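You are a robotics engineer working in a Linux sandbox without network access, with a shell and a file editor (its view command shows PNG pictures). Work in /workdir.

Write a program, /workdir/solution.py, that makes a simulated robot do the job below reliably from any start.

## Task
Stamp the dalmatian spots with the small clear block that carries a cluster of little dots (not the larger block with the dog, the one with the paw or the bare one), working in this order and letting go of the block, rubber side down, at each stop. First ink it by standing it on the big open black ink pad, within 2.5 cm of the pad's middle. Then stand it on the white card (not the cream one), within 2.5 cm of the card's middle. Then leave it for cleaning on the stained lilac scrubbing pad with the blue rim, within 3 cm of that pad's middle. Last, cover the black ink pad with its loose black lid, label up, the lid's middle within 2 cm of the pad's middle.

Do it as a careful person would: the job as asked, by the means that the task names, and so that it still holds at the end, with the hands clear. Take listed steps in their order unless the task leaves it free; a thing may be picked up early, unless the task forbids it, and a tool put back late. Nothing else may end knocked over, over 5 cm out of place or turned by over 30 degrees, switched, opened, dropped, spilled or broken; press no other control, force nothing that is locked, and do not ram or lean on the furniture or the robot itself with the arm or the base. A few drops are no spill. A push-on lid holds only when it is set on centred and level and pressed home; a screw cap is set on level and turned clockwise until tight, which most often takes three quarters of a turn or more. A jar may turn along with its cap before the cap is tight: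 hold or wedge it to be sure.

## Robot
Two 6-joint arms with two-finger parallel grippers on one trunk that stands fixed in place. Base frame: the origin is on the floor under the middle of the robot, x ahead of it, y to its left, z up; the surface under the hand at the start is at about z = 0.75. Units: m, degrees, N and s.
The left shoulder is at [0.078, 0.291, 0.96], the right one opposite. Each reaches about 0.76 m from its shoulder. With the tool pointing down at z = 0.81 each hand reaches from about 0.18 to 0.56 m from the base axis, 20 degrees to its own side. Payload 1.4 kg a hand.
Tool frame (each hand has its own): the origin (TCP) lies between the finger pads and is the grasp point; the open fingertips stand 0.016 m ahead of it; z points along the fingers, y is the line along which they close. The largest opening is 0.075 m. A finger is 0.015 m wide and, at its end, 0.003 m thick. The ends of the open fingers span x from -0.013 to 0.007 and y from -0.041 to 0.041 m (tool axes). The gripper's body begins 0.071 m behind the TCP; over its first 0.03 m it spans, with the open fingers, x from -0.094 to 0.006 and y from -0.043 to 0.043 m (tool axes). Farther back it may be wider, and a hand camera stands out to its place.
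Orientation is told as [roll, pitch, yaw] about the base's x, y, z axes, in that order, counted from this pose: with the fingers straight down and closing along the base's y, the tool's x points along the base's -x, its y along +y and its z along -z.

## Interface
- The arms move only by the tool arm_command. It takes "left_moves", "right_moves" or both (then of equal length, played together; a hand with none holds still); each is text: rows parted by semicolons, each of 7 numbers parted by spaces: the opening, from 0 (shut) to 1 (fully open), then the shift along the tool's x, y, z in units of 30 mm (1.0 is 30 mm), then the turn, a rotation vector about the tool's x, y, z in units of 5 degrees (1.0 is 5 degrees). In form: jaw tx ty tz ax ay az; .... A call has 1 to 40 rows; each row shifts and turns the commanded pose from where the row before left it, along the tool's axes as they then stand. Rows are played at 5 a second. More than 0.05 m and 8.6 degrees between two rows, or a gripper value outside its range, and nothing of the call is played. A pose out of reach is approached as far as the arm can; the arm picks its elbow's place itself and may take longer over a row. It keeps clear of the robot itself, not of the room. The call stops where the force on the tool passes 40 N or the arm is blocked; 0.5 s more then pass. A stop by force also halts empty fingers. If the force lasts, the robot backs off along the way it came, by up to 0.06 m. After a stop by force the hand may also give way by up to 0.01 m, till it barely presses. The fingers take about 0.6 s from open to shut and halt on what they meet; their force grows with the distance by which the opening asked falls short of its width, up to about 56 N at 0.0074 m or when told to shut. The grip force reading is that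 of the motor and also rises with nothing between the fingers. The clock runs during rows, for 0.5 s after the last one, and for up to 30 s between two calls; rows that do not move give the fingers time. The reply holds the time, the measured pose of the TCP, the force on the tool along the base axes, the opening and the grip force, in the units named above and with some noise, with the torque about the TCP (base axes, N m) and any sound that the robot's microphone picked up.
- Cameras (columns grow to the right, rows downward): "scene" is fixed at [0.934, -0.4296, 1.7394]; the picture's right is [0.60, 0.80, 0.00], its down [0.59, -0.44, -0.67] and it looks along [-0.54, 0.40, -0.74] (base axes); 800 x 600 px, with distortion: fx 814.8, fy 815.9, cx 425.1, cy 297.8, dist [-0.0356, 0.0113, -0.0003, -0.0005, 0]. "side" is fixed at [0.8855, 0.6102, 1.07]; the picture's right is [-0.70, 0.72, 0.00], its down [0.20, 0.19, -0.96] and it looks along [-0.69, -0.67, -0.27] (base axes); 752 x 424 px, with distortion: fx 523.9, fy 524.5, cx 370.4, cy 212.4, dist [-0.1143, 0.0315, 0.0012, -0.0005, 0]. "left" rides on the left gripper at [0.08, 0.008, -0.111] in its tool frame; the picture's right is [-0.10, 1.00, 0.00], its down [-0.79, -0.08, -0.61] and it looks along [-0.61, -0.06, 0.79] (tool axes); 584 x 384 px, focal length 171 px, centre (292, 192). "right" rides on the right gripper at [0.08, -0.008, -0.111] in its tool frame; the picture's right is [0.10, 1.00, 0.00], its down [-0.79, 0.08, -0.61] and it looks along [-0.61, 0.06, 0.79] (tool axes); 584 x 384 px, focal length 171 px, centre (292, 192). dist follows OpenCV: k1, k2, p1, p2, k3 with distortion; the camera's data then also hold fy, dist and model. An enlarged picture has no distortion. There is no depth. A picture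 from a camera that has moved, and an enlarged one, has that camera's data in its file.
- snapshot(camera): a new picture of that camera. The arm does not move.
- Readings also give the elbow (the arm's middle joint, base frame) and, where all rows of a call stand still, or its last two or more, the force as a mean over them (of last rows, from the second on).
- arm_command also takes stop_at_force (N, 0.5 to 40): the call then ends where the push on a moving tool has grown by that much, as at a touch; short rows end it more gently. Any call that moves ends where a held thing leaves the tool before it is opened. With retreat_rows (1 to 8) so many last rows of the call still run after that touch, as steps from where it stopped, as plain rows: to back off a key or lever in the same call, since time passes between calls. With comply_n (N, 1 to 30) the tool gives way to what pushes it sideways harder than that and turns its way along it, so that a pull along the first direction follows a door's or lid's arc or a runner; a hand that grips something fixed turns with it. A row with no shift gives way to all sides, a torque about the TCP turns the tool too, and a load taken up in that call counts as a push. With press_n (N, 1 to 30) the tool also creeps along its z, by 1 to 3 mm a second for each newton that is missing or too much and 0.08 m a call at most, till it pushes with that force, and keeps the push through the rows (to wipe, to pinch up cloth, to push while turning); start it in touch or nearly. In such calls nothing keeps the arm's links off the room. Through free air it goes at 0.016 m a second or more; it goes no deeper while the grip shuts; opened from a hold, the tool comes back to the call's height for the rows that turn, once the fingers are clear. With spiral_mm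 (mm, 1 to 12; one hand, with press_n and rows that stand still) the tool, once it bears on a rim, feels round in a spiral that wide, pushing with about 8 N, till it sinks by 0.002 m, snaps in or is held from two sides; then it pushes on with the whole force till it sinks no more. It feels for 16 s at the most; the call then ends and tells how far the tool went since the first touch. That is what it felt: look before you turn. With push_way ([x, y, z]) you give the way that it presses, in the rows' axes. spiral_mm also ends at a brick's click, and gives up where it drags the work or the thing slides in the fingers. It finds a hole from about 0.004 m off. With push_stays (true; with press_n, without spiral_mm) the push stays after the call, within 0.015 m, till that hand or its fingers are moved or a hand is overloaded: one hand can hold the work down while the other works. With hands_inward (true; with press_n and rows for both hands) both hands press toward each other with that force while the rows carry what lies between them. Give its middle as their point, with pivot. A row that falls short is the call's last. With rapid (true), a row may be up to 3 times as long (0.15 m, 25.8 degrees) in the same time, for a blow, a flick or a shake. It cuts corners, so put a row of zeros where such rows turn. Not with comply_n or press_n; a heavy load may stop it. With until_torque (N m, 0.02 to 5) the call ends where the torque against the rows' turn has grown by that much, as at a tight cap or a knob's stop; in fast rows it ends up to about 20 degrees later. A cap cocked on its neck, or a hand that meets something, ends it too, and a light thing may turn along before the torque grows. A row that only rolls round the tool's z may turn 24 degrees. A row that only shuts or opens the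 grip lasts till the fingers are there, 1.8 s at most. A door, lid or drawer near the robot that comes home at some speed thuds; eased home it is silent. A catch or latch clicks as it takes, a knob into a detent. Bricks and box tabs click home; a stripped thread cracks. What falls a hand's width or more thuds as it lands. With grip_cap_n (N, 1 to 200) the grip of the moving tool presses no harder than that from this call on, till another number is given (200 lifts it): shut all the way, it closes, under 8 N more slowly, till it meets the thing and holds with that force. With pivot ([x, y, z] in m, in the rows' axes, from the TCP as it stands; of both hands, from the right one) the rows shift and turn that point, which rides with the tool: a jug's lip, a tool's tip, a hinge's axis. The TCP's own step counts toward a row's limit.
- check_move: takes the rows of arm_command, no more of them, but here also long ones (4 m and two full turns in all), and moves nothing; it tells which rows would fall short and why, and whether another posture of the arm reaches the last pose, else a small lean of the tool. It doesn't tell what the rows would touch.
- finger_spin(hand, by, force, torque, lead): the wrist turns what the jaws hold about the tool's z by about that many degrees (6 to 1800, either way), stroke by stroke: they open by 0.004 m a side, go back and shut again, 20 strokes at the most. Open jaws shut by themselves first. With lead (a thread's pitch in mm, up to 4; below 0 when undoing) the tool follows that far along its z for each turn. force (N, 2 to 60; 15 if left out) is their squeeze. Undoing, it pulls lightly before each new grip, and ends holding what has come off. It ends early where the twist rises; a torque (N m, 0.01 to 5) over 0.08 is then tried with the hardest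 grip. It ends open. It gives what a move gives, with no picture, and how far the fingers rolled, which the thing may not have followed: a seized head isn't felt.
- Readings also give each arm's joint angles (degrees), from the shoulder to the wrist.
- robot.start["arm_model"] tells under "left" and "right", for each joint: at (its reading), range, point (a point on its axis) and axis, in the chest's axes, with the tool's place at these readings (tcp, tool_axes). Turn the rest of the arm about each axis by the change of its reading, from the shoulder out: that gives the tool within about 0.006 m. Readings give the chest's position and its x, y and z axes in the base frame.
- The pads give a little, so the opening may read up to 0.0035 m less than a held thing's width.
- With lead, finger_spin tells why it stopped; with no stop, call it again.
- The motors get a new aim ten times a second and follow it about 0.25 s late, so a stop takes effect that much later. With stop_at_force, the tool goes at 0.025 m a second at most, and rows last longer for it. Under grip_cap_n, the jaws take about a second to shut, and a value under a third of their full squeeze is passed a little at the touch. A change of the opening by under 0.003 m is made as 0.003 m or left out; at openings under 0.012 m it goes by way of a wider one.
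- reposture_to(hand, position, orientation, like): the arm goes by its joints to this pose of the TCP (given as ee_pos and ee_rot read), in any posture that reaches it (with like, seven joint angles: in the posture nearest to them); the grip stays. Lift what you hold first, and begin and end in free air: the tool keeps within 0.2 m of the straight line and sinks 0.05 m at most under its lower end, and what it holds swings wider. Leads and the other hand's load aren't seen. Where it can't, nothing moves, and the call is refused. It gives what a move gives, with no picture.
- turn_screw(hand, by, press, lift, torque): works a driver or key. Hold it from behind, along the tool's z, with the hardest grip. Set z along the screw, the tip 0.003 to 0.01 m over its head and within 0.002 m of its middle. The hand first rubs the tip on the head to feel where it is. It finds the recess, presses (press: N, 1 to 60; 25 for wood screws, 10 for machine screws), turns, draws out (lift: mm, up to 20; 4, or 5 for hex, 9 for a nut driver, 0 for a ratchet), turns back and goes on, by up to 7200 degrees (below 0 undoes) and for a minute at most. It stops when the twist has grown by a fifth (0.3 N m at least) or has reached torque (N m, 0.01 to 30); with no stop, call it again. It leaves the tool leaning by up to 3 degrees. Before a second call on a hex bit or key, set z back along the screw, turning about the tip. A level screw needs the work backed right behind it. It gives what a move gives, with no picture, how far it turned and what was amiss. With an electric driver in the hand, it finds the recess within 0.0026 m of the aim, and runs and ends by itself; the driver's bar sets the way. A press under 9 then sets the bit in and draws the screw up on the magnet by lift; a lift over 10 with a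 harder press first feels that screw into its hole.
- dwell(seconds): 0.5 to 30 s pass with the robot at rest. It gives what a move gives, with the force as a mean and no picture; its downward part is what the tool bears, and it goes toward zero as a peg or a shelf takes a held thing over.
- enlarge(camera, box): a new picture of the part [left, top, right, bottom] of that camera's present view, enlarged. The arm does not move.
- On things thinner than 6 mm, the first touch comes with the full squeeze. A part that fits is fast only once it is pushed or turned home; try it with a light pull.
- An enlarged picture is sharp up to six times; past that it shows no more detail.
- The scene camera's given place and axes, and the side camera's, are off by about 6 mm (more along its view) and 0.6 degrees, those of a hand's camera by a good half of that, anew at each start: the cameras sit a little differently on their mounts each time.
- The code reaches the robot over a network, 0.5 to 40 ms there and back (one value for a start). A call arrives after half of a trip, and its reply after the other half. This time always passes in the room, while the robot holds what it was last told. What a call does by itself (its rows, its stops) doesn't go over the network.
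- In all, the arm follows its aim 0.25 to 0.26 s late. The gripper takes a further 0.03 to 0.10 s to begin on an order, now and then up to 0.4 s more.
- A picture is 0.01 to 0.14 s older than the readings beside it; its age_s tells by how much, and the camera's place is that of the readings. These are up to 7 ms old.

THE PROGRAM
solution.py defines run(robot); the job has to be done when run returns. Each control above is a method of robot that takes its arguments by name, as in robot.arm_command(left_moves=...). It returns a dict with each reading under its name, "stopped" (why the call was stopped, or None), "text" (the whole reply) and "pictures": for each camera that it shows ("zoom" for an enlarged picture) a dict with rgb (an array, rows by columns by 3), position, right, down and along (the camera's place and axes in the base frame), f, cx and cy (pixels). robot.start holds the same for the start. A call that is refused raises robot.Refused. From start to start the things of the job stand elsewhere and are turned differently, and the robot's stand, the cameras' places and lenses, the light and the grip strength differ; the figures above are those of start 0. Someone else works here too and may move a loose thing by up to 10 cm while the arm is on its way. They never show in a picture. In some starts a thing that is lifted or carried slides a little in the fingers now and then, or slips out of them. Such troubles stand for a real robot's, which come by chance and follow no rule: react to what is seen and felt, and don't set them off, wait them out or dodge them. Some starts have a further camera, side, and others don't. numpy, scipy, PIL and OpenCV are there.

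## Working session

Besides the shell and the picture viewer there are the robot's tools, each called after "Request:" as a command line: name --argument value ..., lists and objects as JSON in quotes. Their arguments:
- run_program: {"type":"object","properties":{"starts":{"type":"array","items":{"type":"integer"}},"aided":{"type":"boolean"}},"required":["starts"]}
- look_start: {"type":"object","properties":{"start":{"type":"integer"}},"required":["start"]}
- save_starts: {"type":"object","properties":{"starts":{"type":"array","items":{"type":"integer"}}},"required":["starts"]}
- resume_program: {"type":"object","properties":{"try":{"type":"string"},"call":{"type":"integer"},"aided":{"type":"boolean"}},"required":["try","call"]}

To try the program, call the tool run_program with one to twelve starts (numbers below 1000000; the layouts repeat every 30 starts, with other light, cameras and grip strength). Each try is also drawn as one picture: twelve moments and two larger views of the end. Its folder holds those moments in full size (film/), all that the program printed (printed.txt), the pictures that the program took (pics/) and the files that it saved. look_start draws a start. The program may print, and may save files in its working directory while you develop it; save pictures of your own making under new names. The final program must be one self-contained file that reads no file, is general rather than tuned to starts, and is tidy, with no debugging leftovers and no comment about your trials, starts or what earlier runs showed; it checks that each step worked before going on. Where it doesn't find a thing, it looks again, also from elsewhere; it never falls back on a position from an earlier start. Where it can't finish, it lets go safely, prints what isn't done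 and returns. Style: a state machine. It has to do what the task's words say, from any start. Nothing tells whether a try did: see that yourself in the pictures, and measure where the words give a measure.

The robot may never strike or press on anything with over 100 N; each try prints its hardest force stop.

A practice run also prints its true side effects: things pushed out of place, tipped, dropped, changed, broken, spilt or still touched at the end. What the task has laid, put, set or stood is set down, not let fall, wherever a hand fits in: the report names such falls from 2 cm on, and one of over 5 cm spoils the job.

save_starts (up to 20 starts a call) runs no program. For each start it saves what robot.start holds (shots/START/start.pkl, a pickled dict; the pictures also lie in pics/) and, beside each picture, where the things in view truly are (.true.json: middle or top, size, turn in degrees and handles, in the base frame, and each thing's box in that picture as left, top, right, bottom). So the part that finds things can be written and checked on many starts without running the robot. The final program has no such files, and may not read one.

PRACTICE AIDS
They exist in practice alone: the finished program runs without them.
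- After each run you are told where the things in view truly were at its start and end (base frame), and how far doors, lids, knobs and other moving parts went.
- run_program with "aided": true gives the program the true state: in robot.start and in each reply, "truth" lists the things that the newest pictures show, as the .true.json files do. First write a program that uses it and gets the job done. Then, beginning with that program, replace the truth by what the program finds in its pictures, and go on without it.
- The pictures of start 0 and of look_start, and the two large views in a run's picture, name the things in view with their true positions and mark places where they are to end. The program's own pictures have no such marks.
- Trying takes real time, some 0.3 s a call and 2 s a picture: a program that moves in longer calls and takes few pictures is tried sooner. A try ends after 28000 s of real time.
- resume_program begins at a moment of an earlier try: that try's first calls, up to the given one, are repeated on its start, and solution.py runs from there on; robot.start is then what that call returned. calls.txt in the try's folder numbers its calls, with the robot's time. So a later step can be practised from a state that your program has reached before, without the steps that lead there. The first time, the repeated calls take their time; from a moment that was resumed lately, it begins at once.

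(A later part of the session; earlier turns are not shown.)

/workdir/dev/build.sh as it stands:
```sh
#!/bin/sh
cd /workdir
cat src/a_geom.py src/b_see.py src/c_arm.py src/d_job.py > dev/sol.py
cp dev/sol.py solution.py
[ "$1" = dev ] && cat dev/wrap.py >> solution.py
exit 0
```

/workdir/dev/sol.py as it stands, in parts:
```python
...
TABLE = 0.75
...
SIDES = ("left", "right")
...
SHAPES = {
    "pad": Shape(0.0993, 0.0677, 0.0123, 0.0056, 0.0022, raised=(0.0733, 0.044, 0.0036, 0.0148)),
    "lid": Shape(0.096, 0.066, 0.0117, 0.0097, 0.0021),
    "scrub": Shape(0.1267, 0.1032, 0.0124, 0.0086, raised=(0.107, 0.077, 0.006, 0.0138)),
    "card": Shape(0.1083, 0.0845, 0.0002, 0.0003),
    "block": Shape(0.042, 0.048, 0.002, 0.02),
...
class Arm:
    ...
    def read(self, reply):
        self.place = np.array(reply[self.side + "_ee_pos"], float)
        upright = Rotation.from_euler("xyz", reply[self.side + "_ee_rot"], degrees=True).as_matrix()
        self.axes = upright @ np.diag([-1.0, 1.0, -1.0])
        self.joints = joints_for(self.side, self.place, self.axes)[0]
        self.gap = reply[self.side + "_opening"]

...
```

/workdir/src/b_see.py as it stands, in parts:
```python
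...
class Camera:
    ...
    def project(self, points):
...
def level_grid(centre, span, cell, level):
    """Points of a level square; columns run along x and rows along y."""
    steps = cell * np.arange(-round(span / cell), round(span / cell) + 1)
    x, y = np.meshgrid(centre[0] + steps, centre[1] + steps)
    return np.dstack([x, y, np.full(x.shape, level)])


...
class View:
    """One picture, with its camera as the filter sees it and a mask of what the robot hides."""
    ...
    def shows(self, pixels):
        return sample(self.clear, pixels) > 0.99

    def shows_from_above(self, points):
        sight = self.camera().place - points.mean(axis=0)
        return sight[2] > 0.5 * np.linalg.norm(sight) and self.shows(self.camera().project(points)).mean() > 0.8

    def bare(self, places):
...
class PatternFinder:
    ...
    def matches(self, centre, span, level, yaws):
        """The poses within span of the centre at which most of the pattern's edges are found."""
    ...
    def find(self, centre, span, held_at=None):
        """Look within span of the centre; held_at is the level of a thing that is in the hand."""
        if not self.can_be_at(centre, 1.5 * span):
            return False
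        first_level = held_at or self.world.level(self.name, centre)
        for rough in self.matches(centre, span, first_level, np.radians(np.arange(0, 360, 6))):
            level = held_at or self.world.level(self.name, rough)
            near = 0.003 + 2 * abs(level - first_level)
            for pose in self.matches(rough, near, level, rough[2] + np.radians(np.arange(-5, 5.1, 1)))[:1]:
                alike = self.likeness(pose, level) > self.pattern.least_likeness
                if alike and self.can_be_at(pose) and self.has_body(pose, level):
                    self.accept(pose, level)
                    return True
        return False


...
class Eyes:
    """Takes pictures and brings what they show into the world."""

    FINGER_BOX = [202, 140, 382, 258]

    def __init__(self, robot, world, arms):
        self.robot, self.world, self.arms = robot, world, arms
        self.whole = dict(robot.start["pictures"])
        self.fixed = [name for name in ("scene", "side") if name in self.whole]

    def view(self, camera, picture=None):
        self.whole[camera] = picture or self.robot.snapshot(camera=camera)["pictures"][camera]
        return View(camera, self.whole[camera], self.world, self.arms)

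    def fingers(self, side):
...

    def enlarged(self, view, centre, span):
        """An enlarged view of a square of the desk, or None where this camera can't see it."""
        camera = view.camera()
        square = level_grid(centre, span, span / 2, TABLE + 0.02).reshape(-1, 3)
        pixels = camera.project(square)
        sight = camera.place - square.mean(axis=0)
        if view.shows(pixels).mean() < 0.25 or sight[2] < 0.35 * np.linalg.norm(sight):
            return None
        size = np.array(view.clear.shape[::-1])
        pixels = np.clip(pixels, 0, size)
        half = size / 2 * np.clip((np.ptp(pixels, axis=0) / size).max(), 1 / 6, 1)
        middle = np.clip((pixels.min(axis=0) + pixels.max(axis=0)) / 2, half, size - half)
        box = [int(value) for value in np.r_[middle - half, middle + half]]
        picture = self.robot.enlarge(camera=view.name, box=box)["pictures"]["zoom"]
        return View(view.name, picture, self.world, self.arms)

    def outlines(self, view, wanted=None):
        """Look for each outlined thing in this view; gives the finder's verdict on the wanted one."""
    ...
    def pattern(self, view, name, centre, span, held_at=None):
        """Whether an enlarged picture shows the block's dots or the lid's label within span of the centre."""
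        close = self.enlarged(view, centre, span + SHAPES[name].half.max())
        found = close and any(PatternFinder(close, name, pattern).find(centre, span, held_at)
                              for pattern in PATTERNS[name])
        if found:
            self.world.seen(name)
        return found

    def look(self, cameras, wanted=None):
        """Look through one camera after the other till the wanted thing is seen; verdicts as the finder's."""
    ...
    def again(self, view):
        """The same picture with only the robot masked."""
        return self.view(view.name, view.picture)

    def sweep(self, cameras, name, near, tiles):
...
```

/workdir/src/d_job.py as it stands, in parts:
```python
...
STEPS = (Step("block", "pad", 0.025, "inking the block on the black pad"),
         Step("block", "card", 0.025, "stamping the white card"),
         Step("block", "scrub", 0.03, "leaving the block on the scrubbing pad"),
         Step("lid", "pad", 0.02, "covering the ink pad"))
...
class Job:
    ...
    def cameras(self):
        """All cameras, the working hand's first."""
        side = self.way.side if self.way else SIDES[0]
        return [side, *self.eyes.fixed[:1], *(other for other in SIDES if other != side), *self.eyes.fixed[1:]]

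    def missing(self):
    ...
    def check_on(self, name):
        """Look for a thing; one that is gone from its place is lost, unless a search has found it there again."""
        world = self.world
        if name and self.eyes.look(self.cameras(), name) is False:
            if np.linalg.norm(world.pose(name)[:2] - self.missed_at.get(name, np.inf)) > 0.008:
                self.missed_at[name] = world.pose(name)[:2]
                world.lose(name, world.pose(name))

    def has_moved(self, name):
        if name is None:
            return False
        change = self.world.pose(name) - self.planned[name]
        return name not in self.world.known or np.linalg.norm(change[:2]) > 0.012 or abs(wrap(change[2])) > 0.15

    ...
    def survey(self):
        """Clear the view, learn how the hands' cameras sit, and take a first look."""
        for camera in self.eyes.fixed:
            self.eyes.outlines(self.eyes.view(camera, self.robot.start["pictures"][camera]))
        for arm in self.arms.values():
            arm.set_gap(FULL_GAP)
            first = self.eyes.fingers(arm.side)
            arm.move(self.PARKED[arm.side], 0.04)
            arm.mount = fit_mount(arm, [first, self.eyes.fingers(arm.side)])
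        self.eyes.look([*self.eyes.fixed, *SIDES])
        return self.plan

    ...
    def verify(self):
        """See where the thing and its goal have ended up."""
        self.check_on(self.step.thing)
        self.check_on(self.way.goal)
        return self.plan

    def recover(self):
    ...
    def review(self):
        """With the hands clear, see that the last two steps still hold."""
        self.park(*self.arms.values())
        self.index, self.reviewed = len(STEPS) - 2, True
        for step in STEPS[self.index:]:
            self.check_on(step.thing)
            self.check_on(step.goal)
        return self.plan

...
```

View /workdir/view/a.png

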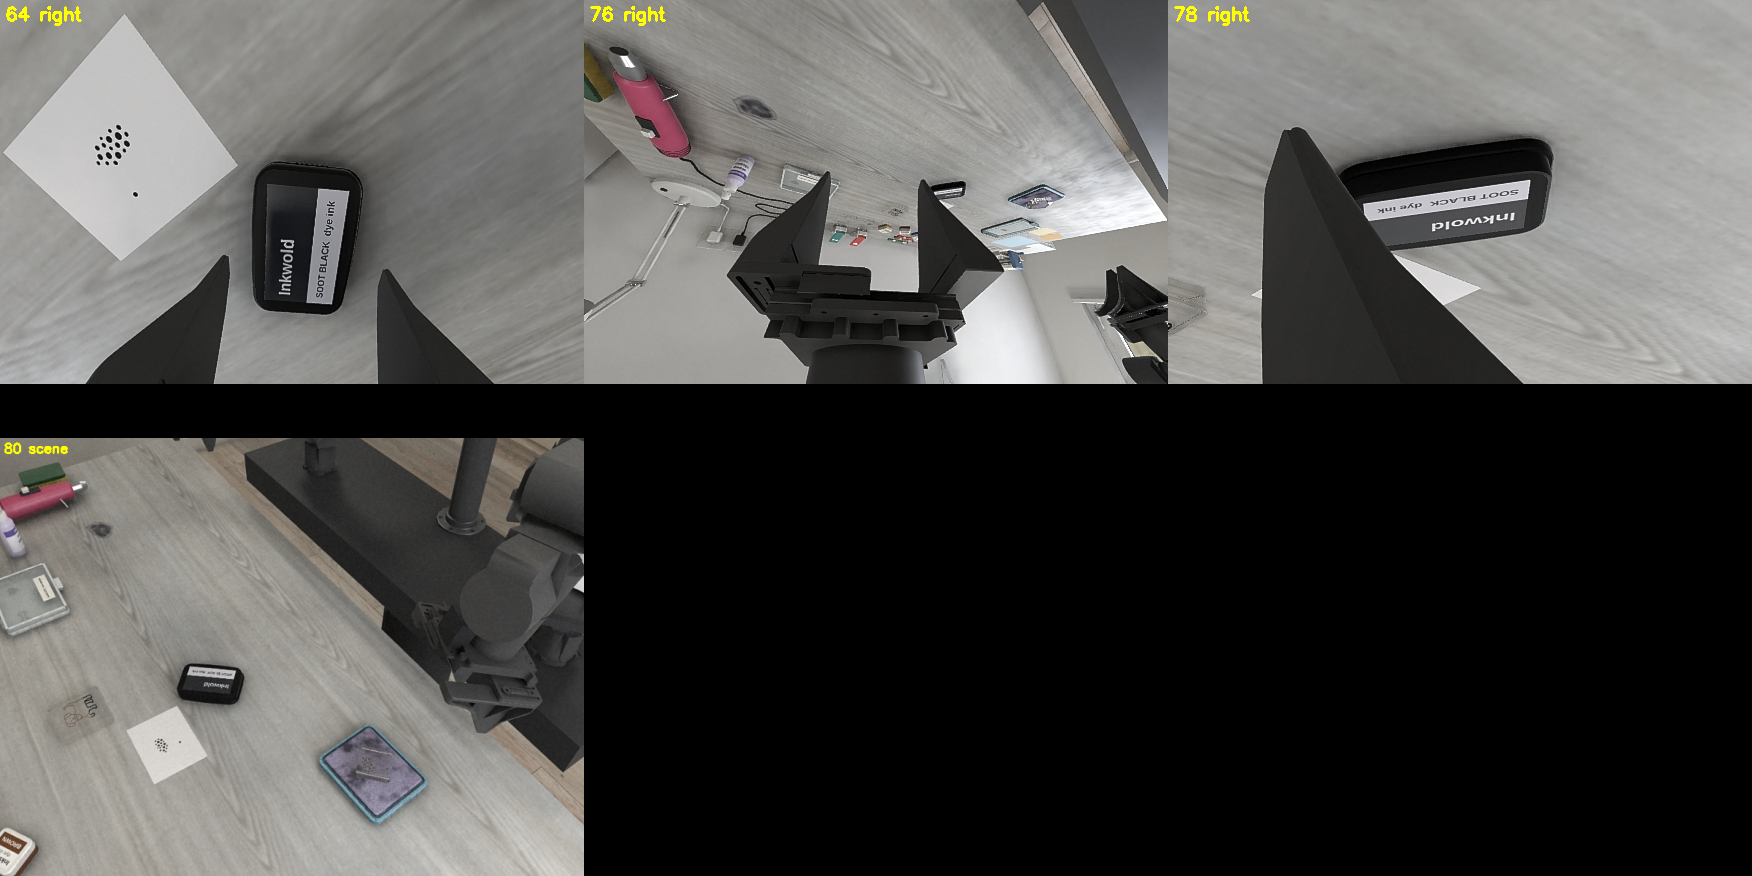

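View /workdir/view/m0.png

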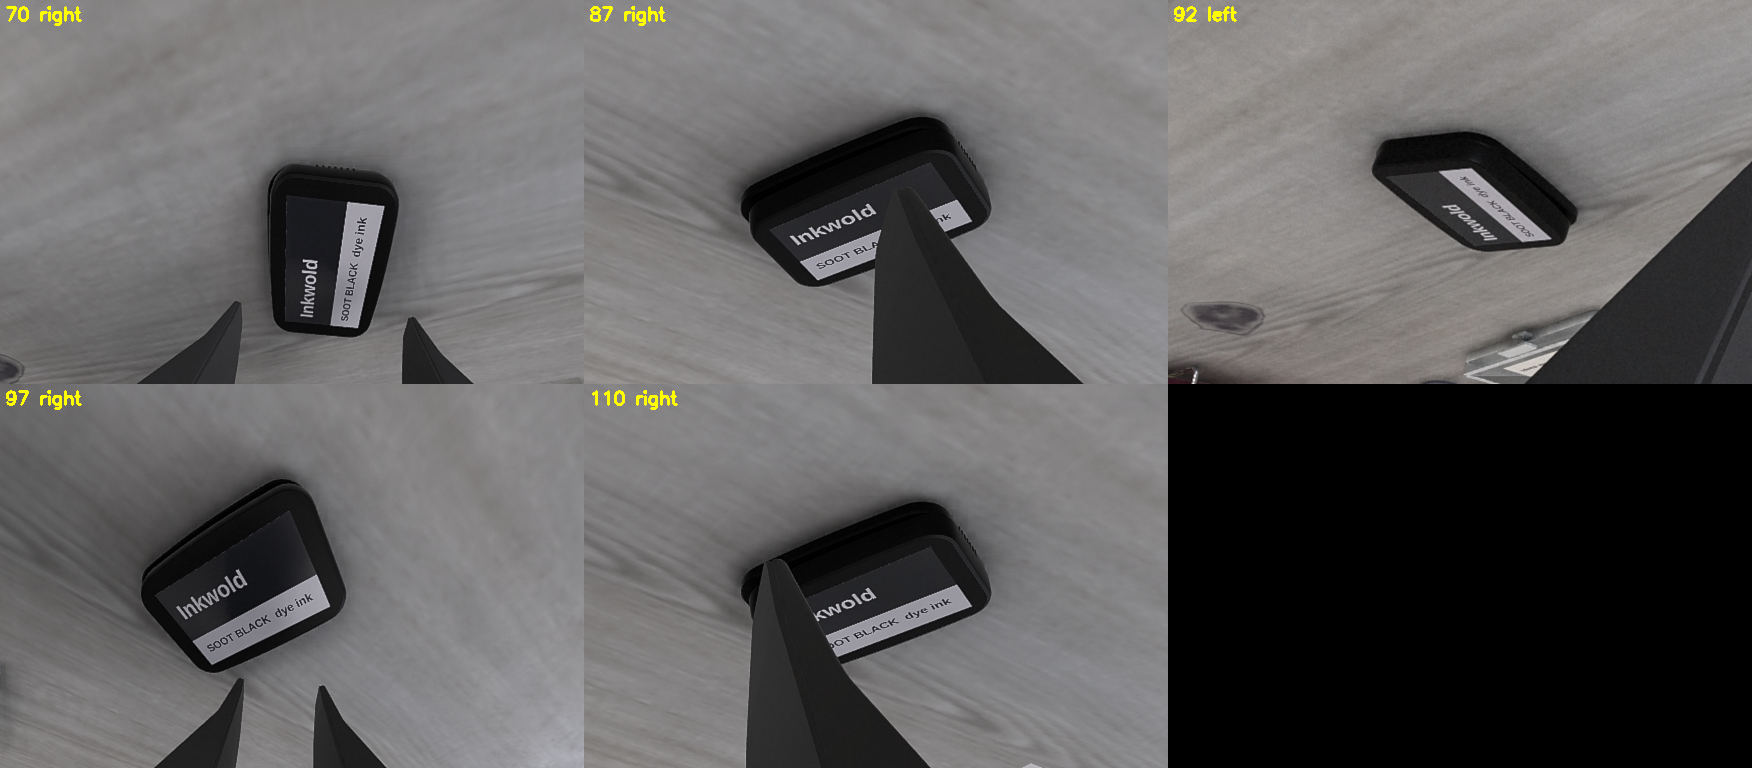

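```bash
cd /workdir && python - <<'E'
import re
p='src/b_see.py';s=open(p).read()
s=s.replace('''    def shows_from_above(self, points):
        sight = self.camera().place - points.mean(axis=0)
        return sight[2] > 0.5 * np.linalg.norm(sight) and self.shows(self.camera().project(points)).mean() > 0.8
''','''    def steepness(self, points):
        """The sine of the angle at which the camera looks down on these points."""
        sight = self.camera().place - points.mean(axis=0)
        return sight[2] / np.linalg.norm(sight)

    def shows_from_above(self, points):
        return self.steepness(points) > 0.62 and self.shows(self.camera().project(points)).mean() > 0.8
''')
s=s.replace('''        for rough in self.matches(centre, span, first_level, np.radians(np.arange(0, 360, 6))):
''','''        roughs = self.matches(centre, span, first_level, np.radians(np.arange(0, 360, 6)))
        if self.name == "lid":
            roughs.sort(key=lambda rough: np.linalg.norm((rough - centre)[:2]))
        for rough in roughs:
''')
s=s.replace('''    FINGER_BOX = [202, 140, 382, 258]
''','''    FINGER_BOX = [202, 140, 382, 258]
    # In a flatter view the lid's black wall passes for its top, and the label fits either way round.
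    FLATTEST = {"block": 0.35, "lid": 0.6}
''')
s=s.replace('''    def enlarged(self, view, centre, span):
        """An enlarged view of a square of the desk, or None where this camera can't see it."""
        camera = view.camera()
        square = level_grid(centre, span, span / 2, TABLE + 0.02).reshape(-1, 3)
        pixels = camera.project(square)
        sight = camera.place - square.mean(axis=0)
        if view.shows(pixels).mean() < 0.25 or sight[2] < 0.35 * np.linalg.norm(sight):
''','''    def enlarged(self, view, centre, span, flattest):
        """An enlarged view of a square of the desk, or None where this camera can't see it well."""
        square = level_grid(centre, span, span / 2, TABLE + 0.02).reshape(-1, 3)
        pixels = view.camera().project(square)
        if view.shows(pixels).mean() < 0.25 or view.steepness(square) < flattest:
''')
s=s.replace("close = self.enlarged(view, centre, span + SHAPES[name].half.max())","close = self.enlarged(view, centre, span + SHAPES[name].half.max(), self.FLATTEST[name])")
open(p,'w').write(s)

p='src/d_job.py';s=open(p).read()
s=s.replace('''        """All cameras, the working hand's first."""
        side = self.way.side if self.way else SIDES[0]
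        return [side, *self.eyes.fixed[:1], *(other for other in SIDES if other != side), *self.eyes.fixed[1:]]
''','''        """All cameras, the working hand's first."""
        working = [self.way.side] if self.way else []
        return [*working, *self.eyes.fixed[:1], *(side for side in SIDES if side not in working), *self.eyes.fixed[1:]]
''')
s=s.replace('''    def has_moved(self, name):''','''    def check_result(self, step):
        """Look for a step's thing and its goal; the lid hides its own."""
        self.check_on(step.thing)
        if step.thing != "lid":
            self.check_on(step.goal)

    def has_moved(self, name):''')
s=s.replace('''        self.check_on(self.step.thing)
        self.check_on(self.way.goal)
        return self.plan
''','''        self.check_result(self.step)
        return self.plan
''')
s=s.replace('''        self.index, self.reviewed = len(STEPS) - 2, True
        for step in STEPS[self.index:]:
            self.check_on(step.thing)
            self.check_on(step.goal)
''','''        self.index, self.way, self.reviewed = len(STEPS) - 2, None, True
        for step in STEPS[self.index:]:
            self.check_result(step)
''')
open(p,'w').write(s)
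E
grep -n "self.way is None\|if self.way" src/d_job.py; cat dev/sumry.py
```

```text
225:        working = [self.way.side] if self.way else []
386:        if self.way is None:
515:        if self.way is None:
import sys,re,glob
ab=dict(survey='Sv',plan='.',search='SEARCH',sight='i',approach='a',grasp='g',press='p',carry='c',set_down='s',verify='v',review='Rv',drag='DRAG',recover='RECOVER',aim_anew='ANEW',give_up='GIVEUP')
for r in sorted(glob.glob(f'/workdir/runs/{sys.argv[1]}_*'),key=lambda r:int(r.split('start')[1])):
    L=open(r+'/dev.txt').read().splitlines()
    seq=''.join(ab[m[1]]+('!' if m[2]=='RAISED' else '') for m in (re.search(r'STATE (\w+) (\S+)',l) for l in L) if m)
    print(r[14:],seq,open(r+'/printed.txt').read()[:400].replace('\n',' | '))
    for i,l in enumerate(L):
        if 'STATE set_down -> verify' in l and i+1<len(L) and 'TRUTH' in L[i+1]:
            T={m[1]:([float(x) for x in m[2].split(',')],m[3],m[4]) for m in re.finditer(r'(\w+) \[([^\]]*)\] (\S+) (\S+)',L[i+1].split('TRUTH')[1])}
            pl=[x for x in L[:i] if 'PLAN' in x][-1];m=re.search(r"PLAN (\d) \w+ (\w+) tilt (\S+).*\((None|'\w+')",pl);k=int(m[1]);g=m[4].strip("'");th='lid' if k==3 else 'block'
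            if g in T and th in T: print(f"   {k}{m[2][0]}t{m[3]}:{(T[th][0][0]-T[g][0][0])*1e3:.0f},{(T[th][0][1]-T[g][0][1])*1e3:.0f} z{T[th][0][2]} {T[th][2]}",end='')
            else: print(f"   {k} {g}",end='')
    print()
```

```bash
cd /workdir && python - <<'E'
p='src/b_see.py';s=open(p).read()
s=s.replace('''        self.whole = dict(robot.start["pictures"])
        self.fixed = [name for name in ("scene", "side") if name in self.whole]

    def view(self, camera, picture=None):
        self.whole[camera] = picture or self.robot.snapshot(camera=camera)["pictures"][camera]
        return View(camera, self.whole[camera], self.world, self.arms)
''','''        self.fixed = [name for name in ("scene", "side") if name in robot.start["pictures"]]

    def view(self, camera):
        return View(camera, self.robot.snapshot(camera=camera)["pictures"][camera], self.world, self.arms)
''')
s=s.replace('''        return self.view(view.name, view.picture)
''','''        return View(view.name, view.picture, self.world, self.arms)
''')
open(p,'w').write(s)
p='src/d_job.py';s=open(p).read()
s=s.replace('''        for camera in self.eyes.fixed:
            self.eyes.outlines(self.eyes.view(camera, self.robot.start["pictures"][camera]))
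''','''        self.eyes.look(self.eyes.fixed)
''')
open(p,'w').write(s)
E
sh dev/build.sh dev && python -c "import ast;ast.parse(open('/workdir/solution.py').read())"; grep -l "left the tool" runs/*/printed.txt runs/*/dev.txt 2>/dev/null; ls runs | tr '\n' ' '
```

```text
runs/007_start1/printed.txt
003_start0 004_start0 005_start1 005_start10 005_start12 005_start14 005_start19 005_start3 005_start6 005_start8 006_start13 007_start1 007_start6 008_start1 008_start12 008_start13 008_start4 009_start10 009_start14 009_start15 009_start19 009_start2 009_start5 010_start5 011_start5 012_start23 012_start25 012_start26 012_start29 012_start7 012_start9 013_start41 013_start46 013_start47 013_start48 013_start50 013_start51 013_start52 013_start54 
```

Request:
run_program --starts '[1,15,40,42,43,44,45,49,53,55]' --aided true

```text
start 1: the program ran to its end; ended at 542 s after 406 calls; force stops 0; side effects: none; picture: runs/014_start1/film.png
truly, at the start (base frame, m): small acrylic block middle [0.505, -0.048, 0.762], turned -75.0 degrees; black ink pad middle [0.402, 0.035, 0.757], turned -25.0 degrees; white card scrap middle [0.533, 0.11, 0.75], its own corners [[0.491, 0.165, 0.75], [0.491, 0.057, 0.75], [0.575, 0.056, 0.75], [0.575, 0.164, 0.75]], 100% lying open; stamp scrubbing pad middle [0.352, 0.267, 0.757], turned 10.0 degrees; black ink pad lid middle [0.33, -0.291, 0.755], turned -90.0 degrees; bowl stamp middle [0.594, -0.315, 0.756], turned -90.0 degrees; stamp case lid middle [0.619, -0.315, 0.766], turned to -0.0 degrees (shut 0.0, open 178.0); dog stamp middle [0.622, -0.002, 0.769], turned -90.0 degrees; bone stamp middle [0.64, -0.273, 0.756], turned -90.0 degrees; stamp case middle [0.617, -0.315, 0.754], turned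 -90.0 degrees; large acrylic block middle [0.623, -0.003, 0.758], turned 90.0 degrees; heart stamp middle [0.638, -0.355, 0.756], turned -90.0 degrees; mister pump head middle [0.6, -0.475, 0.861], slid to -0.0 (shut 0.0, open 0.005); stamp cleaner mister middle [0.6, -0.475, 0.799], turned -90.0 degrees
truly, at the end (base frame, m): small acrylic block middle [0.35, 0.268, 0.776], turned 86.0 degrees; black ink pad middle [0.408, 0.073, 0.757], turned -40.0 degrees; white card scrap middle [0.531, 0.11, 0.75], its own corners [[0.488, 0.163, 0.75], [0.49, 0.055, 0.75], [0.574, 0.056, 0.75], [0.572, 0.164, 0.75]], 100% lying open; stamp scrubbing pad middle [0.352, 0.267, 0.757], turned 10.0 degrees; black ink pad lid middle [0.436, 0.095, 0.763], turned 128.0 degrees; mister pump head middle [0.6, -0.475, 0.861], slid to -0.0 (shut 0.0, open 0.005); stamping platform lid middle [0.495, 0.54, 0.764], turned to -0.3 degrees (shut 0.0, open 180.0); stamping platform middle [0.499, 0.54, 0.759], turned -90.0 degrees; bowl stamp middle [0.594, -0.315, 0.756], turned -90.0 degrees; stamp cleaner mister middle [0.6, -0.475, 0.799], turned -90.0 degrees; stamp case lid middle [0.619, -0.315, 0.766], turned to -0.0 degrees (shut 0.0, open 178.0); heat tool switch middle [0.533, -0.601, 0.806], slid to 0.0 (shut 0.0, open 0.014); stamp case middle [0.617, -0.315, 0.754], turned -90.0 degrees; heat tool middle [0.522, -0.6, 0.775], turned -90.0 degrees; heart stamp middle [0.638, -0.355, 0.756], turned -90.0 degrees; bone stamp middle [0.64, -0.273, 0.756], turned -90.0 degrees
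truly, parts that move: stamp case lid turns from 0 (shut) to 178 (open) degrees: -0 at the start, -0 to -0 on the way, -0 at the end; mister pump head slides from 0 (shut) to 5 (open) mm: -0 at the start, -0 to -0 on the way, -0 at the end; stamping platform lid turns from 0 (shut) to 180 (open) degrees: -0.3 at the start, -0.3 to -0.3 on the way, -0.3 at the end; heat tool switch slides from 0 (shut) to 14 (open) mm: 0 at the start, 0 to 0 on the way, 0 at the end
Trouble: stopped in row 6 (left hand): the held thing left the tool; the commanded pose is now the measured one
Trouble: stopped in row 6 (left hand): the held thing left the tool; the commanded pose is now the measured one
Trouble: stopped in row 1 (left hand): the held thing left the tool; the commanded pose is now the measured one
Trouble: the fingers closed to 0.020 m, which is not the lid
Not done: covering the ink pad

start 15: the program ran to its end; ended at 229 s after 204 calls; force stops 0; side effects: none; picture: runs/014_start15/film.png
truly, at the start (base frame, m): small acrylic block middle [0.609, -0.075, 0.762], turned -65.0 degrees; black ink pad middle [0.488, -0.18, 0.757], turned 105.0 degrees; white card scrap middle [0.633, 0.111, 0.75], its own corners [[0.591, 0.165, 0.75], [0.591, 0.057, 0.75], [0.675, 0.056, 0.75], [0.675, 0.164, 0.75]], 100% lying open; stamp scrubbing pad middle [0.372, 0.202, 0.757], turned 169.0 degrees; black ink pad lid middle [0.334, -0.222, 0.755], turned -90.0 degrees
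truly, at the end (base frame, m): small acrylic block middle [0.378, 0.203, 0.776], turned -56.0 degrees; black ink pad middle [0.501, -0.172, 0.757], turned 103.0 degrees; white card scrap middle [0.64, 0.114, 0.75], its own corners [[0.598, 0.168, 0.75], [0.598, 0.06, 0.75], [0.682, 0.06, 0.75], [0.682, 0.168, 0.75]], 100% lying open; stamp scrubbing pad middle [0.374, 0.201, 0.757], turned 169.0 degrees; black ink pad lid middle [0.5, -0.172, 0.762], turned -77.0 degrees; stamping platform lid middle [0.595, 0.54, 0.764], turned to -0.3 degrees (shut 0.0, open 180.0); stamping platform middle [0.599, 0.54, 0.759], turned -90.0 degrees; woof word stamp middle [0.615, 0.535, 0.76], turned 90.0 degrees; mister pump head middle [0.7, -0.475, 0.861], slid to -0.0 (shut 0.0, open 0.005); heat tool switch middle [0.633, -0.601, 0.806], slid to 0.0 (shut 0.0, open 0.014)
truly, parts that move: stamping platform lid turns from 0 (shut) to 180 (open) degrees: -0.3 at the start, -0.3 to -0.3 on the way, -0.3 at the end; mister pump head slides from 0 (shut) to 5 (open) mm: -0 at the start, -0 to -0 on the way, -0 at the end; heat tool switch slides from 0 (shut) to 14 (open) mm: 0 at the start, 0 to 0 on the way, 0 at the end; stamp case lid turns from 0 (shut) to 178 (open) degrees: -0 at the start, -0 to -0 on the way, -0 at the end
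Trouble: stopped in row 6 (right hand): the held thing left the tool; the commanded pose is now the measured one

start 40: the program ran to its end; ended at 239 s after 230 calls; force stops 0; side effects: none; picture: runs/014_start40/film.png
truly, at the start (base frame, m): small acrylic block middle [0.478, 0.048, 0.762], turned -113.0 degrees; black ink pad middle [0.366, -0.047, 0.757], turned 177.0 degrees; white card scrap middle [0.533, 0.16, 0.75], its own corners [[0.491, 0.215, 0.75], [0.491, 0.107, 0.75], [0.575, 0.106, 0.75], [0.575, 0.214, 0.75]], 100% lying open; stamp scrubbing pad middle [0.212, 0.315, 0.757], turned 26.0 degrees; black ink pad lid middle [0.323, -0.147, 0.755], turned -90.0 degrees; dog stamp middle [0.622, 0.048, 0.769], turned -90.0 degrees; large acrylic block middle [0.623, 0.047, 0.758], turned 90.0 degrees; bone stamp middle [0.64, -0.223, 0.756], turned -90.0 degrees; stamp case lid middle [0.619, -0.265, 0.766], turned to -0.0 degrees (shut 0.0, open 178.0); stamp case middle [0.617, -0.265, 0.754], turned -90.0 degrees; stamping platform lid middle [0.495, 0.59, 0.764], turned to -0.3 degrees (shut 0.0, open 180.0); woof word stamp middle [0.515, 0.585, 0.76], turned 90.0 degrees; stamping platform middle [0.499, 0.59, 0.759], turned -90.0 degrees
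truly, at the end (base frame, m): small acrylic block middle [0.222, 0.311, 0.776], turned 162.0 degrees; black ink pad middle [0.365, -0.049, 0.757], turned 176.0 degrees; white card scrap middle [0.537, 0.163, 0.75], its own corners [[0.496, 0.217, 0.75], [0.495, 0.109, 0.75], [0.579, 0.109, 0.75], [0.58, 0.217, 0.75]], 100% lying open; stamp scrubbing pad middle [0.212, 0.315, 0.757], turned 26.0 degrees; black ink pad lid middle [0.362, -0.046, 0.766], turned 175.0 degrees; mister pump head middle [0.6, -0.425, 0.861], slid to -0.0 (shut 0.0, open 0.005); heat tool switch middle [0.533, -0.551, 0.806], slid to 0.0 (shut 0.0, open 0.014); stamp cleaner mister middle [0.6, -0.425, 0.799], turned -90.0 degrees; heat tool middle [0.522, -0.55, 0.775], turned -90.0 degrees; stamping platform lid middle [0.495, 0.59, 0.764], turned to -0.3 degrees (shut 0.0, open 180.0); stamping platform middle [0.499, 0.59, 0.759], turned -90.0 degrees; woof word stamp middle [0.515, 0.585, 0.76], turned 90.0 degrees; stamp case lid middle [0.619, -0.265, 0.766], turned to -0.0 degrees (shut 0.0, open 178.0); stamp case middle [0.617, -0.265, 0.754], turned -90.0 degrees; sponge middle [0.48, -0.645, 0.766]
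truly, parts that move: stamp case lid turns from 0 (shut) to 178 (open) degrees: -0 at the start, -0 to -0 on the way, -0 at the end; stamping platform lid turns from 0 (shut) to 180 (open) degrees: -0.3 at the start, -0.3 to -0.3 on the way, -0.3 at the end; mister pump head slides from 0 (shut) to 5 (open) mm: -0 at the start, -0 to -0 on the way, -0 at the end; heat tool switch slides from 0 (shut) to 14 (open) mm: 0 at the start, 0 to 0 on the way, 0 at the end
Trouble: stopped in row 6 (left hand): the held thing left the tool; the commanded pose is now the measured one

start 42: the program ran to its end; ended at 182 s after 161 calls; force stops 0; side effects: none; picture: runs/014_start42/film.png
truly, at the start (base frame, m): small acrylic block middle [0.571, 0.115, 0.762], turned 136.0 degrees; black ink pad middle [0.518, 0.06, 0.757], turned -49.0 degrees; white card scrap middle [0.546, 0.208, 0.75], its own corners [[0.478, 0.216, 0.75], [0.554, 0.14, 0.75], [0.614, 0.199, 0.75], [0.538, 0.276, 0.75]], 100% lying open; stamp scrubbing pad middle [0.288, 0.079, 0.757], turned 66.0 degrees; black ink pad lid middle [0.546, -0.291, 0.755], turned -45.0 degrees; stamping platform lid middle [0.215, 0.484, 0.764], turned to -0.3 degrees (shut 0.0, open 180.0); woof word stamp middle [0.233, 0.495, 0.76], turned 135.0 degrees; stamping platform middle [0.218, 0.487, 0.759], turned -45.0 degrees; dog stamp middle [0.688, 0.191, 0.769], turned -45.0 degrees; large acrylic block middle [0.69, 0.191, 0.758], turned 135.0 degrees; kraft card offcut middle [0.4, 0.555, 0.75], its own corners [[0.375, 0.587, 0.75], [0.384, 0.518, 0.75], [0.424, 0.523, 0.75], [0.415, 0.592, 0.75]], 100% lying open; brown ink pad lid middle [0.679, 0.413, 0.768], turned -12.0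 degrees; red ink pad lid middle [0.552, 0.545, 0.768], turned -28.0 degrees; brown ink pad middle [0.679, 0.413, 0.76], turned -12.0 degrees; red ink pad middle [0.552, 0.545, 0.76], turned -28.0 degrees; blue ink pad lid middle [0.624, 0.508, 0.768], turned -56.0 degrees
truly, at the end (base frame, m): small acrylic block middle [0.288, 0.078, 0.776], turned 111.0 degrees; black ink pad middle [0.518, 0.061, 0.757], turned -49.0 degrees; white card scrap middle [0.547, 0.207, 0.75], its own corners [[0.479, 0.216, 0.75], [0.556, 0.139, 0.75], [0.615, 0.198, 0.75], [0.539, 0.275, 0.75]], 100% lying open; stamp scrubbing pad middle [0.289, 0.079, 0.757], turned 66.0 degrees; black ink pad lid middle [0.517, 0.061, 0.762], turned -49.0 degrees; stamping platform lid middle [0.215, 0.484, 0.764], turned to -0.3 degrees (shut 0.0, open 180.0); woof word stamp middle [0.233, 0.495, 0.76], turned 135.0 degrees; stamping platform middle [0.218, 0.487, 0.759], turned -45.0 degrees; kraft card offcut middle [0.4, 0.555, 0.75], its own corners [[0.375, 0.587, 0.75], [0.384, 0.518, 0.75], [0.424, 0.523, 0.75], [0.415, 0.592, 0.75]], 100% lying open; red ink pad lid middle [0.552, 0.545, 0.768], turned -28.0 degrees; red ink pad middle [0.552, 0.545, 0.76], turned -28.0 degrees; cream card middle [0.042, 0.58, 0.75], its own corners [[-0.021, 0.586, 0.75], [0.058, 0.517, 0.75], [0.106, 0.573, 0.75], [0.027, 0.642, 0.75]], 100% lying open; red card offcut middle [0.407, 0.675, 0.75], its own corners [[0.359, 0.676, 0.75], [0.443, 0.644, 0.75], [0.454, 0.674, 0.75], [0.37, 0.706, 0.75]], 100% lying open; blue ink pad lid middle [0.624, 0.508, 0.768], turned -56.0 degrees; blue ink pad middle [0.624, 0.508, 0.76], turned -56.0 degrees; brown ink pad lid middle [0.679, 0.413, 0.768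], turned -12.0 degrees
truly, parts that move: stamping platform lid turns from 0 (shut) to 180 (open) degrees: -0.3 at the start, -0.3 to -0.3 on the way, -0.3 at the end

start 43: the program ran to its end; ended at 205 s after 184 calls; force stops 0; side effects: none; picture: runs/014_start43/film.png
truly, at the start (base frame, m): small acrylic block middle [0.551, -0.052, 0.762], turned 15.0 degrees; black ink pad middle [0.468, -0.05, 0.757], turned -93.0 degrees; white card scrap middle [0.583, 0.11, 0.75], its own corners [[0.541, 0.165, 0.75], [0.541, 0.057, 0.75], [0.625, 0.056, 0.75], [0.625, 0.164, 0.75]], 100% lying open; stamp scrubbing pad middle [0.347, 0.29, 0.757], turned -165.0 degrees; black ink pad lid middle [0.227, -0.274, 0.755], turned -90.0 degrees; dog stamp middle [0.672, -0.002, 0.769], turned -90.0 degrees; large acrylic block middle [0.673, -0.003, 0.758], turned 90.0 degrees
truly, at the end (base frame, m): small acrylic block middle [0.345, 0.289, 0.776], turned 46.0 degrees; black ink pad middle [0.468, -0.05, 0.757], turned -93.0 degrees; white card scrap middle [0.583, 0.109, 0.75], its own corners [[0.542, 0.164, 0.75], [0.54, 0.056, 0.75], [0.624, 0.055, 0.75], [0.626, 0.163, 0.75]], 100% lying open; stamp scrubbing pad middle [0.347, 0.29, 0.757], turned -165.0 degrees; black ink pad lid middle [0.469, -0.05, 0.762], turned -92.0 degrees; stamping platform lid middle [0.545, 0.54, 0.764], turned to -0.3 degrees (shut 0.0, open 180.0); stamping platform middle [0.549, 0.54, 0.759], turned -90.0 degrees; mister pump head middle [0.65, -0.475, 0.861], slid to -0.0 (shut 0.0, open 0.005); woof word stamp middle [0.565, 0.535, 0.76], turned 90.0 degrees; stamp cleaner mister middle [0.65, -0.475, 0.799], turned -90.0 degrees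; heat tool switch middle [0.583, -0.601, 0.806], slid to 0.0 (shut 0.0, open 0.014); stamp case lid middle [0.669, -0.315, 0.766], turned to -0.0 degrees (shut 0.0, open 178.0); heat tool middle [0.572, -0.6, 0.775], turned -90.0 degrees; stamp case middle [0.667, -0.315, 0.754], turned -90.0 degrees
truly, parts that move: stamping platform lid turns from 0 (shut) to 180 (open) degrees: -0.3 at the start, -0.3 to -0.3 on the way, -0.3 at the end; mister pump head slides from 0 (shut) to 5 (open) mm: -0 at the start, -0 to -0 on the way, -0 at the end; heat tool switch slides from 0 (shut) to 14 (open) mm: 0 at the start, 0 to 0 on the way, 0 at the end; stamp case lid turns from 0 (shut) to 178 (open) degrees: -0 at the start, -0 to -0 on the way, -0 at the end

start 44: the program ran to its end; ended at 231 s after 208 calls; force stops 0; side effects: none; picture: runs/014_start44/film.png
truly, at the start (base frame, m): small acrylic block middle [0.527, -0.028, 0.762], turned 50.0 degrees; black ink pad middle [0.4, -0.091, 0.757], turned -40.0 degrees; white card scrap middle [0.533, 0.06, 0.75], its own corners [[0.491, 0.115, 0.75], [0.491, 0.007, 0.75], [0.575, 0.006, 0.75], [0.575, 0.114, 0.75]], 100% lying open; stamp scrubbing pad middle [0.367, 0.219, 0.757], turned -166.0 degrees; black ink pad lid middle [0.322, -0.33, 0.755], turned -90.0 degrees; dog stamp middle [0.622, -0.052, 0.769], turned -90.0 degrees; large acrylic block middle [0.623, -0.053, 0.758], turned 90.0 degrees; bowl stamp middle [0.594, -0.365, 0.756], turned -90.0 degrees
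truly, at the end (base frame, m): small acrylic block middle [0.367, 0.22, 0.776], turned 74.0 degrees; black ink pad middle [0.401, -0.094, 0.757], turned -40.0 degrees; white card scrap middle [0.534, 0.061, 0.75], its own corners [[0.492, 0.115, 0.75], [0.491, 0.007, 0.75], [0.575, 0.007, 0.75], [0.576, 0.115, 0.75]], 100% lying open; stamp scrubbing pad middle [0.368, 0.219, 0.757], turned -166.0 degrees; black ink pad lid middle [0.4, -0.093, 0.762], turned -40.0 degrees; stamping platform lid middle [0.495, 0.49, 0.764], turned to -0.3 degrees (shut 0.0, open 180.0); stamping platform middle [0.499, 0.49, 0.759], turned -90.0 degrees; woof word stamp middle [0.515, 0.485, 0.76], turned 90.0 degrees; bowl stamp middle [0.594, -0.365, 0.756], turned -90.0 degrees; mister pump head middle [0.6, -0.525, 0.861], slid to -0.0 (shut 0.0, open 0.005); stamp case lid middle [0.619, -0.365, 0.766], turned to -0.0 degrees (shut 0.0, open 178.0); stamp case middle [0.617, -0.365, 0.754], turned -90.0 degrees; stamp cleaner mister middle [0.6, -0.525, 0.799], turned -90.0 degrees; bone stamp middle [0.64, -0.323, 0.756], turned -90.0 degrees; heart stamp middle [0.638, -0.405, 0.756], turned -90.0 degrees; heat tool switch middle [0.533, -0.651, 0.806], slid to 0.0 (shut 0.0, open 0.014)
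truly, parts that move: stamping platform lid turns from 0 (shut) to 180 (open) degrees: -0.3 at the start, -0.3 to -0.3 on the way, -0.3 at the end; mister pump head slides from 0 (shut) to 5 (open) mm: -0 at the start, -0 to -0 on the way, -0 at the end; stamp case lid turns from 0 (shut) to 178 (open) degrees: -0 at the start, -0 to -0 on the way, -0 at the end; heat tool switch slides from 0 (shut) to 14 (open) mm: 0 at the start, 0 to 0 on the way, 0 at the end
Trouble: stopped in row 5 (left hand): the held thing left the tool; the commanded pose is now the measured one
Trouble: stopped in row 8 (left hand): the held thing left the tool; the commanded pose is now the measured one

start 45: the program ran to its end; ended at 167 s after 153 calls; force stops 0; side effects: none; picture: runs/014_start45/film.png
truly, at the start (base frame, m): small acrylic block middle [0.609, -0.075, 0.762], turned -65.0 degrees; black ink pad middle [0.488, -0.18, 0.757], turned 105.0 degrees; white card scrap middle [0.633, 0.11, 0.75], its own corners [[0.591, 0.165, 0.75], [0.591, 0.057, 0.75], [0.675, 0.056, 0.75], [0.675, 0.164, 0.75]], 100% lying open; stamp scrubbing pad middle [0.372, 0.202, 0.757], turned 169.0 degrees; black ink pad lid middle [0.334, -0.222, 0.755], turned -90.0 degrees
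truly, at the end (base frame, m): small acrylic block middle [0.373, 0.201, 0.776], turned -56.0 degrees; black ink pad middle [0.49, -0.183, 0.757], turned 104.0 degrees; white card scrap middle [0.634, 0.111, 0.75], its own corners [[0.592, 0.165, 0.75], [0.592, 0.057, 0.75], [0.676, 0.057, 0.75], [0.676, 0.165, 0.75]], 100% lying open; stamp scrubbing pad middle [0.374, 0.201, 0.757], turned 169.0 degrees; black ink pad lid middle [0.49, -0.183, 0.762], turned -75.0 degrees; stamping platform lid middle [0.595, 0.54, 0.764], turned to -0.3 degrees (shut 0.0, open 180.0); stamping platform middle [0.599, 0.54, 0.759], turned -90.0 degrees; woof word stamp middle [0.615, 0.535, 0.76], turned 90.0 degrees; mister pump head middle [0.7, -0.475, 0.861], slid to -0.0 (shut 0.0, open 0.005); bowl stamp middle [0.694, -0.315, 0.756], turned -90.0 degrees; heat tool switch middle [0.633, -0.601, 0.806], slid to 0.0 (shut 0.0, open 0.014)
truly, parts that move: stamping platform lid turns from 0 (shut) to 180 (open) degrees: -0.3 at the start, -0.3 to -0.3 on the way, -0.3 at the end; mister pump head slides from 0 (shut) to 5 (open) mm: -0 at the start, -0 to -0 on the way, -0 at the end; heat tool switch slides from 0 (shut) to 14 (open) mm: 0 at the start, 0 to 0 on the way, 0 at the end; stamp case lid turns from 0 (shut) to 178 (open) degrees: -0 at the start, -0 to -0 on the way, -0 at the end

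start 49: the program ran to its end; ended at 121 s after 112 calls; force stops 0; side effects: none; picture: runs/014_start49/film.png
truly, at the start (base frame, m): small acrylic block middle [0.524, -0.017, 0.762], turned -129.0 degrees; black ink pad middle [0.405, -0.008, 0.757], turned -94.0 degrees; white card scrap middle [0.533, 0.11, 0.75], its own corners [[0.491, 0.165, 0.75], [0.491, 0.057, 0.75], [0.575, 0.056, 0.75], [0.575, 0.164, 0.75]], 100% lying open; stamp scrubbing pad middle [0.376, 0.272, 0.757], turned 31.0 degrees; black ink pad lid middle [0.245, -0.242, 0.755], turned -90.0 degrees; dog stamp middle [0.622, -0.002, 0.769], turned -90.0 degrees; large acrylic block middle [0.623, -0.003, 0.758], turned 90.0 degrees; stamp case lid middle [0.619, -0.315, 0.766], turned to -0.0 degrees (shut 0.0, open 178.0); bone stamp middle [0.64, -0.273, 0.756], turned -90.0 degrees; stamp case middle [0.617, -0.315, 0.754], turned -90.0 degrees; mister pump head middle [0.6, -0.475, 0.861], slid to -0.0 (shut 0.0, open 0.005); stamping platform lid middle [0.495, 0.54, 0.764], turned to -0.3 degrees (shut 0.0, open 180.0); woof word stamp middle [0.515, 0.535, 0.76], turned 90.0 degrees; stamping platform middle [0.499, 0.54, 0.759], turned -90.0 degrees; stamp cleaner mister middle [0.6, -0.475, 0.799], turned -90.0 degrees
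truly, at the end (base frame, m): small acrylic block middle [0.374, 0.273, 0.776], turned -96.0 degrees; black ink pad middle [0.405, -0.007, 0.757], turned -94.0 degrees; white card scrap middle [0.533, 0.111, 0.75], its own corners [[0.491, 0.166, 0.75], [0.49, 0.058, 0.75], [0.574, 0.057, 0.75], [0.575, 0.165, 0.75]], 100% lying open; stamp scrubbing pad middle [0.376, 0.272, 0.757], turned 31.0 degrees; black ink pad lid middle [0.193, -0.208, 0.755], turned -85.0 degrees; mister pump head middle [0.6, -0.475, 0.861], slid to -0.0 (shut 0.0, open 0.005); stamping platform lid middle [0.495, 0.54, 0.764], turned to -0.3 degrees (shut 0.0, open 180.0); stamping platform middle [0.499, 0.54, 0.759], turned -90.0 degrees; woof word stamp middle [0.515, 0.535, 0.76], turned 90.0 degrees; stamp cleaner mister middle [0.6, -0.475, 0.799], turned -90.0 degrees; stamp case lid middle [0.619, -0.315, 0.766], turned to -0.0 degrees (shut 0.0, open 178.0); heat tool switch middle [0.533, -0.601, 0.806], slid to 0.0 (shut 0.0, open 0.014); stamp case middle [0.617, -0.315, 0.754], turned -90.0 degrees; heat tool middle [0.522, -0.6, 0.775], turned -90.0 degrees; bone stamp middle [0.64, -0.273, 0.756], turned -90.0 degrees; sponge middle [0.48, -0.695, 0.766]
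truly, parts that move: stamp case lid turns from 0 (shut) to 178 (open) degrees: -0 at the start, -0 to -0 on the way, -0 at the end; mister pump head slides from 0 (shut) to 5 (open) mm: -0 at the start, -0 to -0 on the way, -0 at the end; stamping platform lid turns from 0 (shut) to 180 (open) degrees: -0.3 at the start, -0.3 to -0.3 on the way, -0.3 at the end; heat tool switch slides from 0 (shut) to 14 (open) mm: 0 at the start, 0 to 0 on the way, 0 at the end
Not done: covering the ink pad

start 53: the program ran to its end; ended at 173 s after 157 calls; force stops 0; side effects: none; picture: runs/014_start53/film.png
truly, at the start (base frame, m): small acrylic block middle [0.59, -0.081, 0.762], turned -66.0 degrees; black ink pad middle [0.424, -0.026, 0.757], turned 60.0 degrees; white card scrap middle [0.583, 0.11, 0.75], its own corners [[0.541, 0.165, 0.75], [0.541, 0.057, 0.75], [0.625, 0.056, 0.75], [0.625, 0.164, 0.75]], 100% lying open; stamp scrubbing pad middle [0.396, 0.201, 0.757], turned -85.0 degrees; black ink pad lid middle [0.233, -0.16, 0.755], turned -90.0 degrees; dog stamp middle [0.672, -0.002, 0.769], turned -90.0 degrees; large acrylic block middle [0.673, -0.003, 0.758], turned 90.0 degrees; bowl stamp middle [0.644, -0.315, 0.756], turned -90.0 degrees; stamping platform lid middle [0.545, 0.54, 0.764], turned to -0.3 degrees (shut 0.0, open 180.0)
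truly, at the end (base frame, m): small acrylic block middle [0.398, 0.203, 0.776], turned -17.0 degrees; black ink pad middle [0.424, -0.026, 0.757], turned 60.0 degrees; white card scrap middle [0.584, 0.109, 0.75], its own corners [[0.543, 0.164, 0.75], [0.542, 0.056, 0.75], [0.626, 0.055, 0.75], [0.627, 0.163, 0.75]], 100% lying open; stamp scrubbing pad middle [0.397, 0.201, 0.757], turned -85.0 degrees; black ink pad lid middle [0.423, -0.028, 0.765], turned -120.0 degrees; stamping platform lid middle [0.545, 0.54, 0.764], turned to -0.3 degrees (shut 0.0, open 180.0); stamping platform middle [0.549, 0.54, 0.759], turned -90.0 degrees; woof word stamp middle [0.565, 0.535, 0.76], turned 90.0 degrees; mister pump head middle [0.65, -0.475, 0.861], slid to -0.0 (shut 0.0, open 0.005); bowl stamp middle [0.644, -0.315, 0.756], turned -90.0 degrees; stamp cleaner mister middle [0.65, -0.475, 0.799], turned -90.0 degrees; heat tool switch middle [0.583, -0.601, 0.806], slid to 0.0 (shut 0.0, open 0.014); stamp case lid middle [0.669, -0.315, 0.766], turned to -0.0 degrees (shut 0.0, open 178.0); heat tool middle [0.572, -0.6, 0.775], turned -90.0 degrees; stamp case middle [0.667, -0.315, 0.754], turned -90.0 degrees
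truly, parts that move: stamping platform lid turns from 0 (shut) to 180 (open) degrees: -0.3 at the start, -0.3 to -0.3 on the way, -0.3 at the end; mister pump head slides from 0 (shut) to 5 (open) mm: -0 at the start, -0 to -0 on the way, -0 at the end; heat tool switch slides from 0 (shut) to 14 (open) mm: 0 at the start, 0 to 0 on the way, 0 at the end; stamp case lid turns from 0 (shut) to 178 (open) degrees: -0 at the start, -0 to -0 on the way, -0 at the end

start 55: the program ran to its end; ended at 180 s after 157 calls; force stops 0; side effects: none; picture: runs/014_start55/film.png
truly, at the start (base frame, m): small acrylic block middle [0.62, -0.008, 0.762], turned -12.0 degrees; black ink pad middle [0.492, -0.106, 0.757], turned 94.0 degrees; white card scrap middle [0.633, 0.111, 0.75], its own corners [[0.591, 0.165, 0.75], [0.591, 0.057, 0.75], [0.675, 0.056, 0.75], [0.675, 0.164, 0.75]], 100% lying open; stamp scrubbing pad middle [0.374, 0.266, 0.757], turned -107.0 degrees; black ink pad lid middle [0.45, -0.276, 0.755], turned -90.0 degrees
truly, at the end (base frame, m): small acrylic block middle [0.375, 0.265, 0.776], turned -54.0 degrees; black ink pad middle [0.494, -0.109, 0.757], turned 94.0 degrees; white card scrap middle [0.633, 0.111, 0.75], its own corners [[0.591, 0.165, 0.75], [0.591, 0.057, 0.75], [0.675, 0.057, 0.75], [0.675, 0.165, 0.75]], 100% lying open; stamp scrubbing pad middle [0.376, 0.265, 0.757], turned -106.0 degrees; black ink pad lid middle [0.493, -0.113, 0.765], turned 94.0 degrees; stamping platform lid middle [0.595, 0.54, 0.764], turned to -0.3 degrees (shut 0.0, open 180.0); stamping platform middle [0.599, 0.54, 0.759], turned -90.0 degrees; mister pump head middle [0.7, -0.475, 0.861], slid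 to -0.0 (shut 0.0, open 0.005)
truly, parts that move: stamping platform lid turns from 0 (shut) to 180 (open) degrees: -0.3 at the start, -0.3 to -0.3 on the way, -0.3 at the end; mister pump head slides from 0 (shut) to 5 (open) mm: -0 at the start, -0 to -0 on the way, -0 at the end; heat tool switch slides from 0 (shut) to 14 (open) mm: 0 at the start, 0 to 0 on the way, 0 at the end; stamp case lid turns from 0 (shut) to 178 (open) degrees: -0 at the start, -0 to -0 on the way, -0 at the end
```

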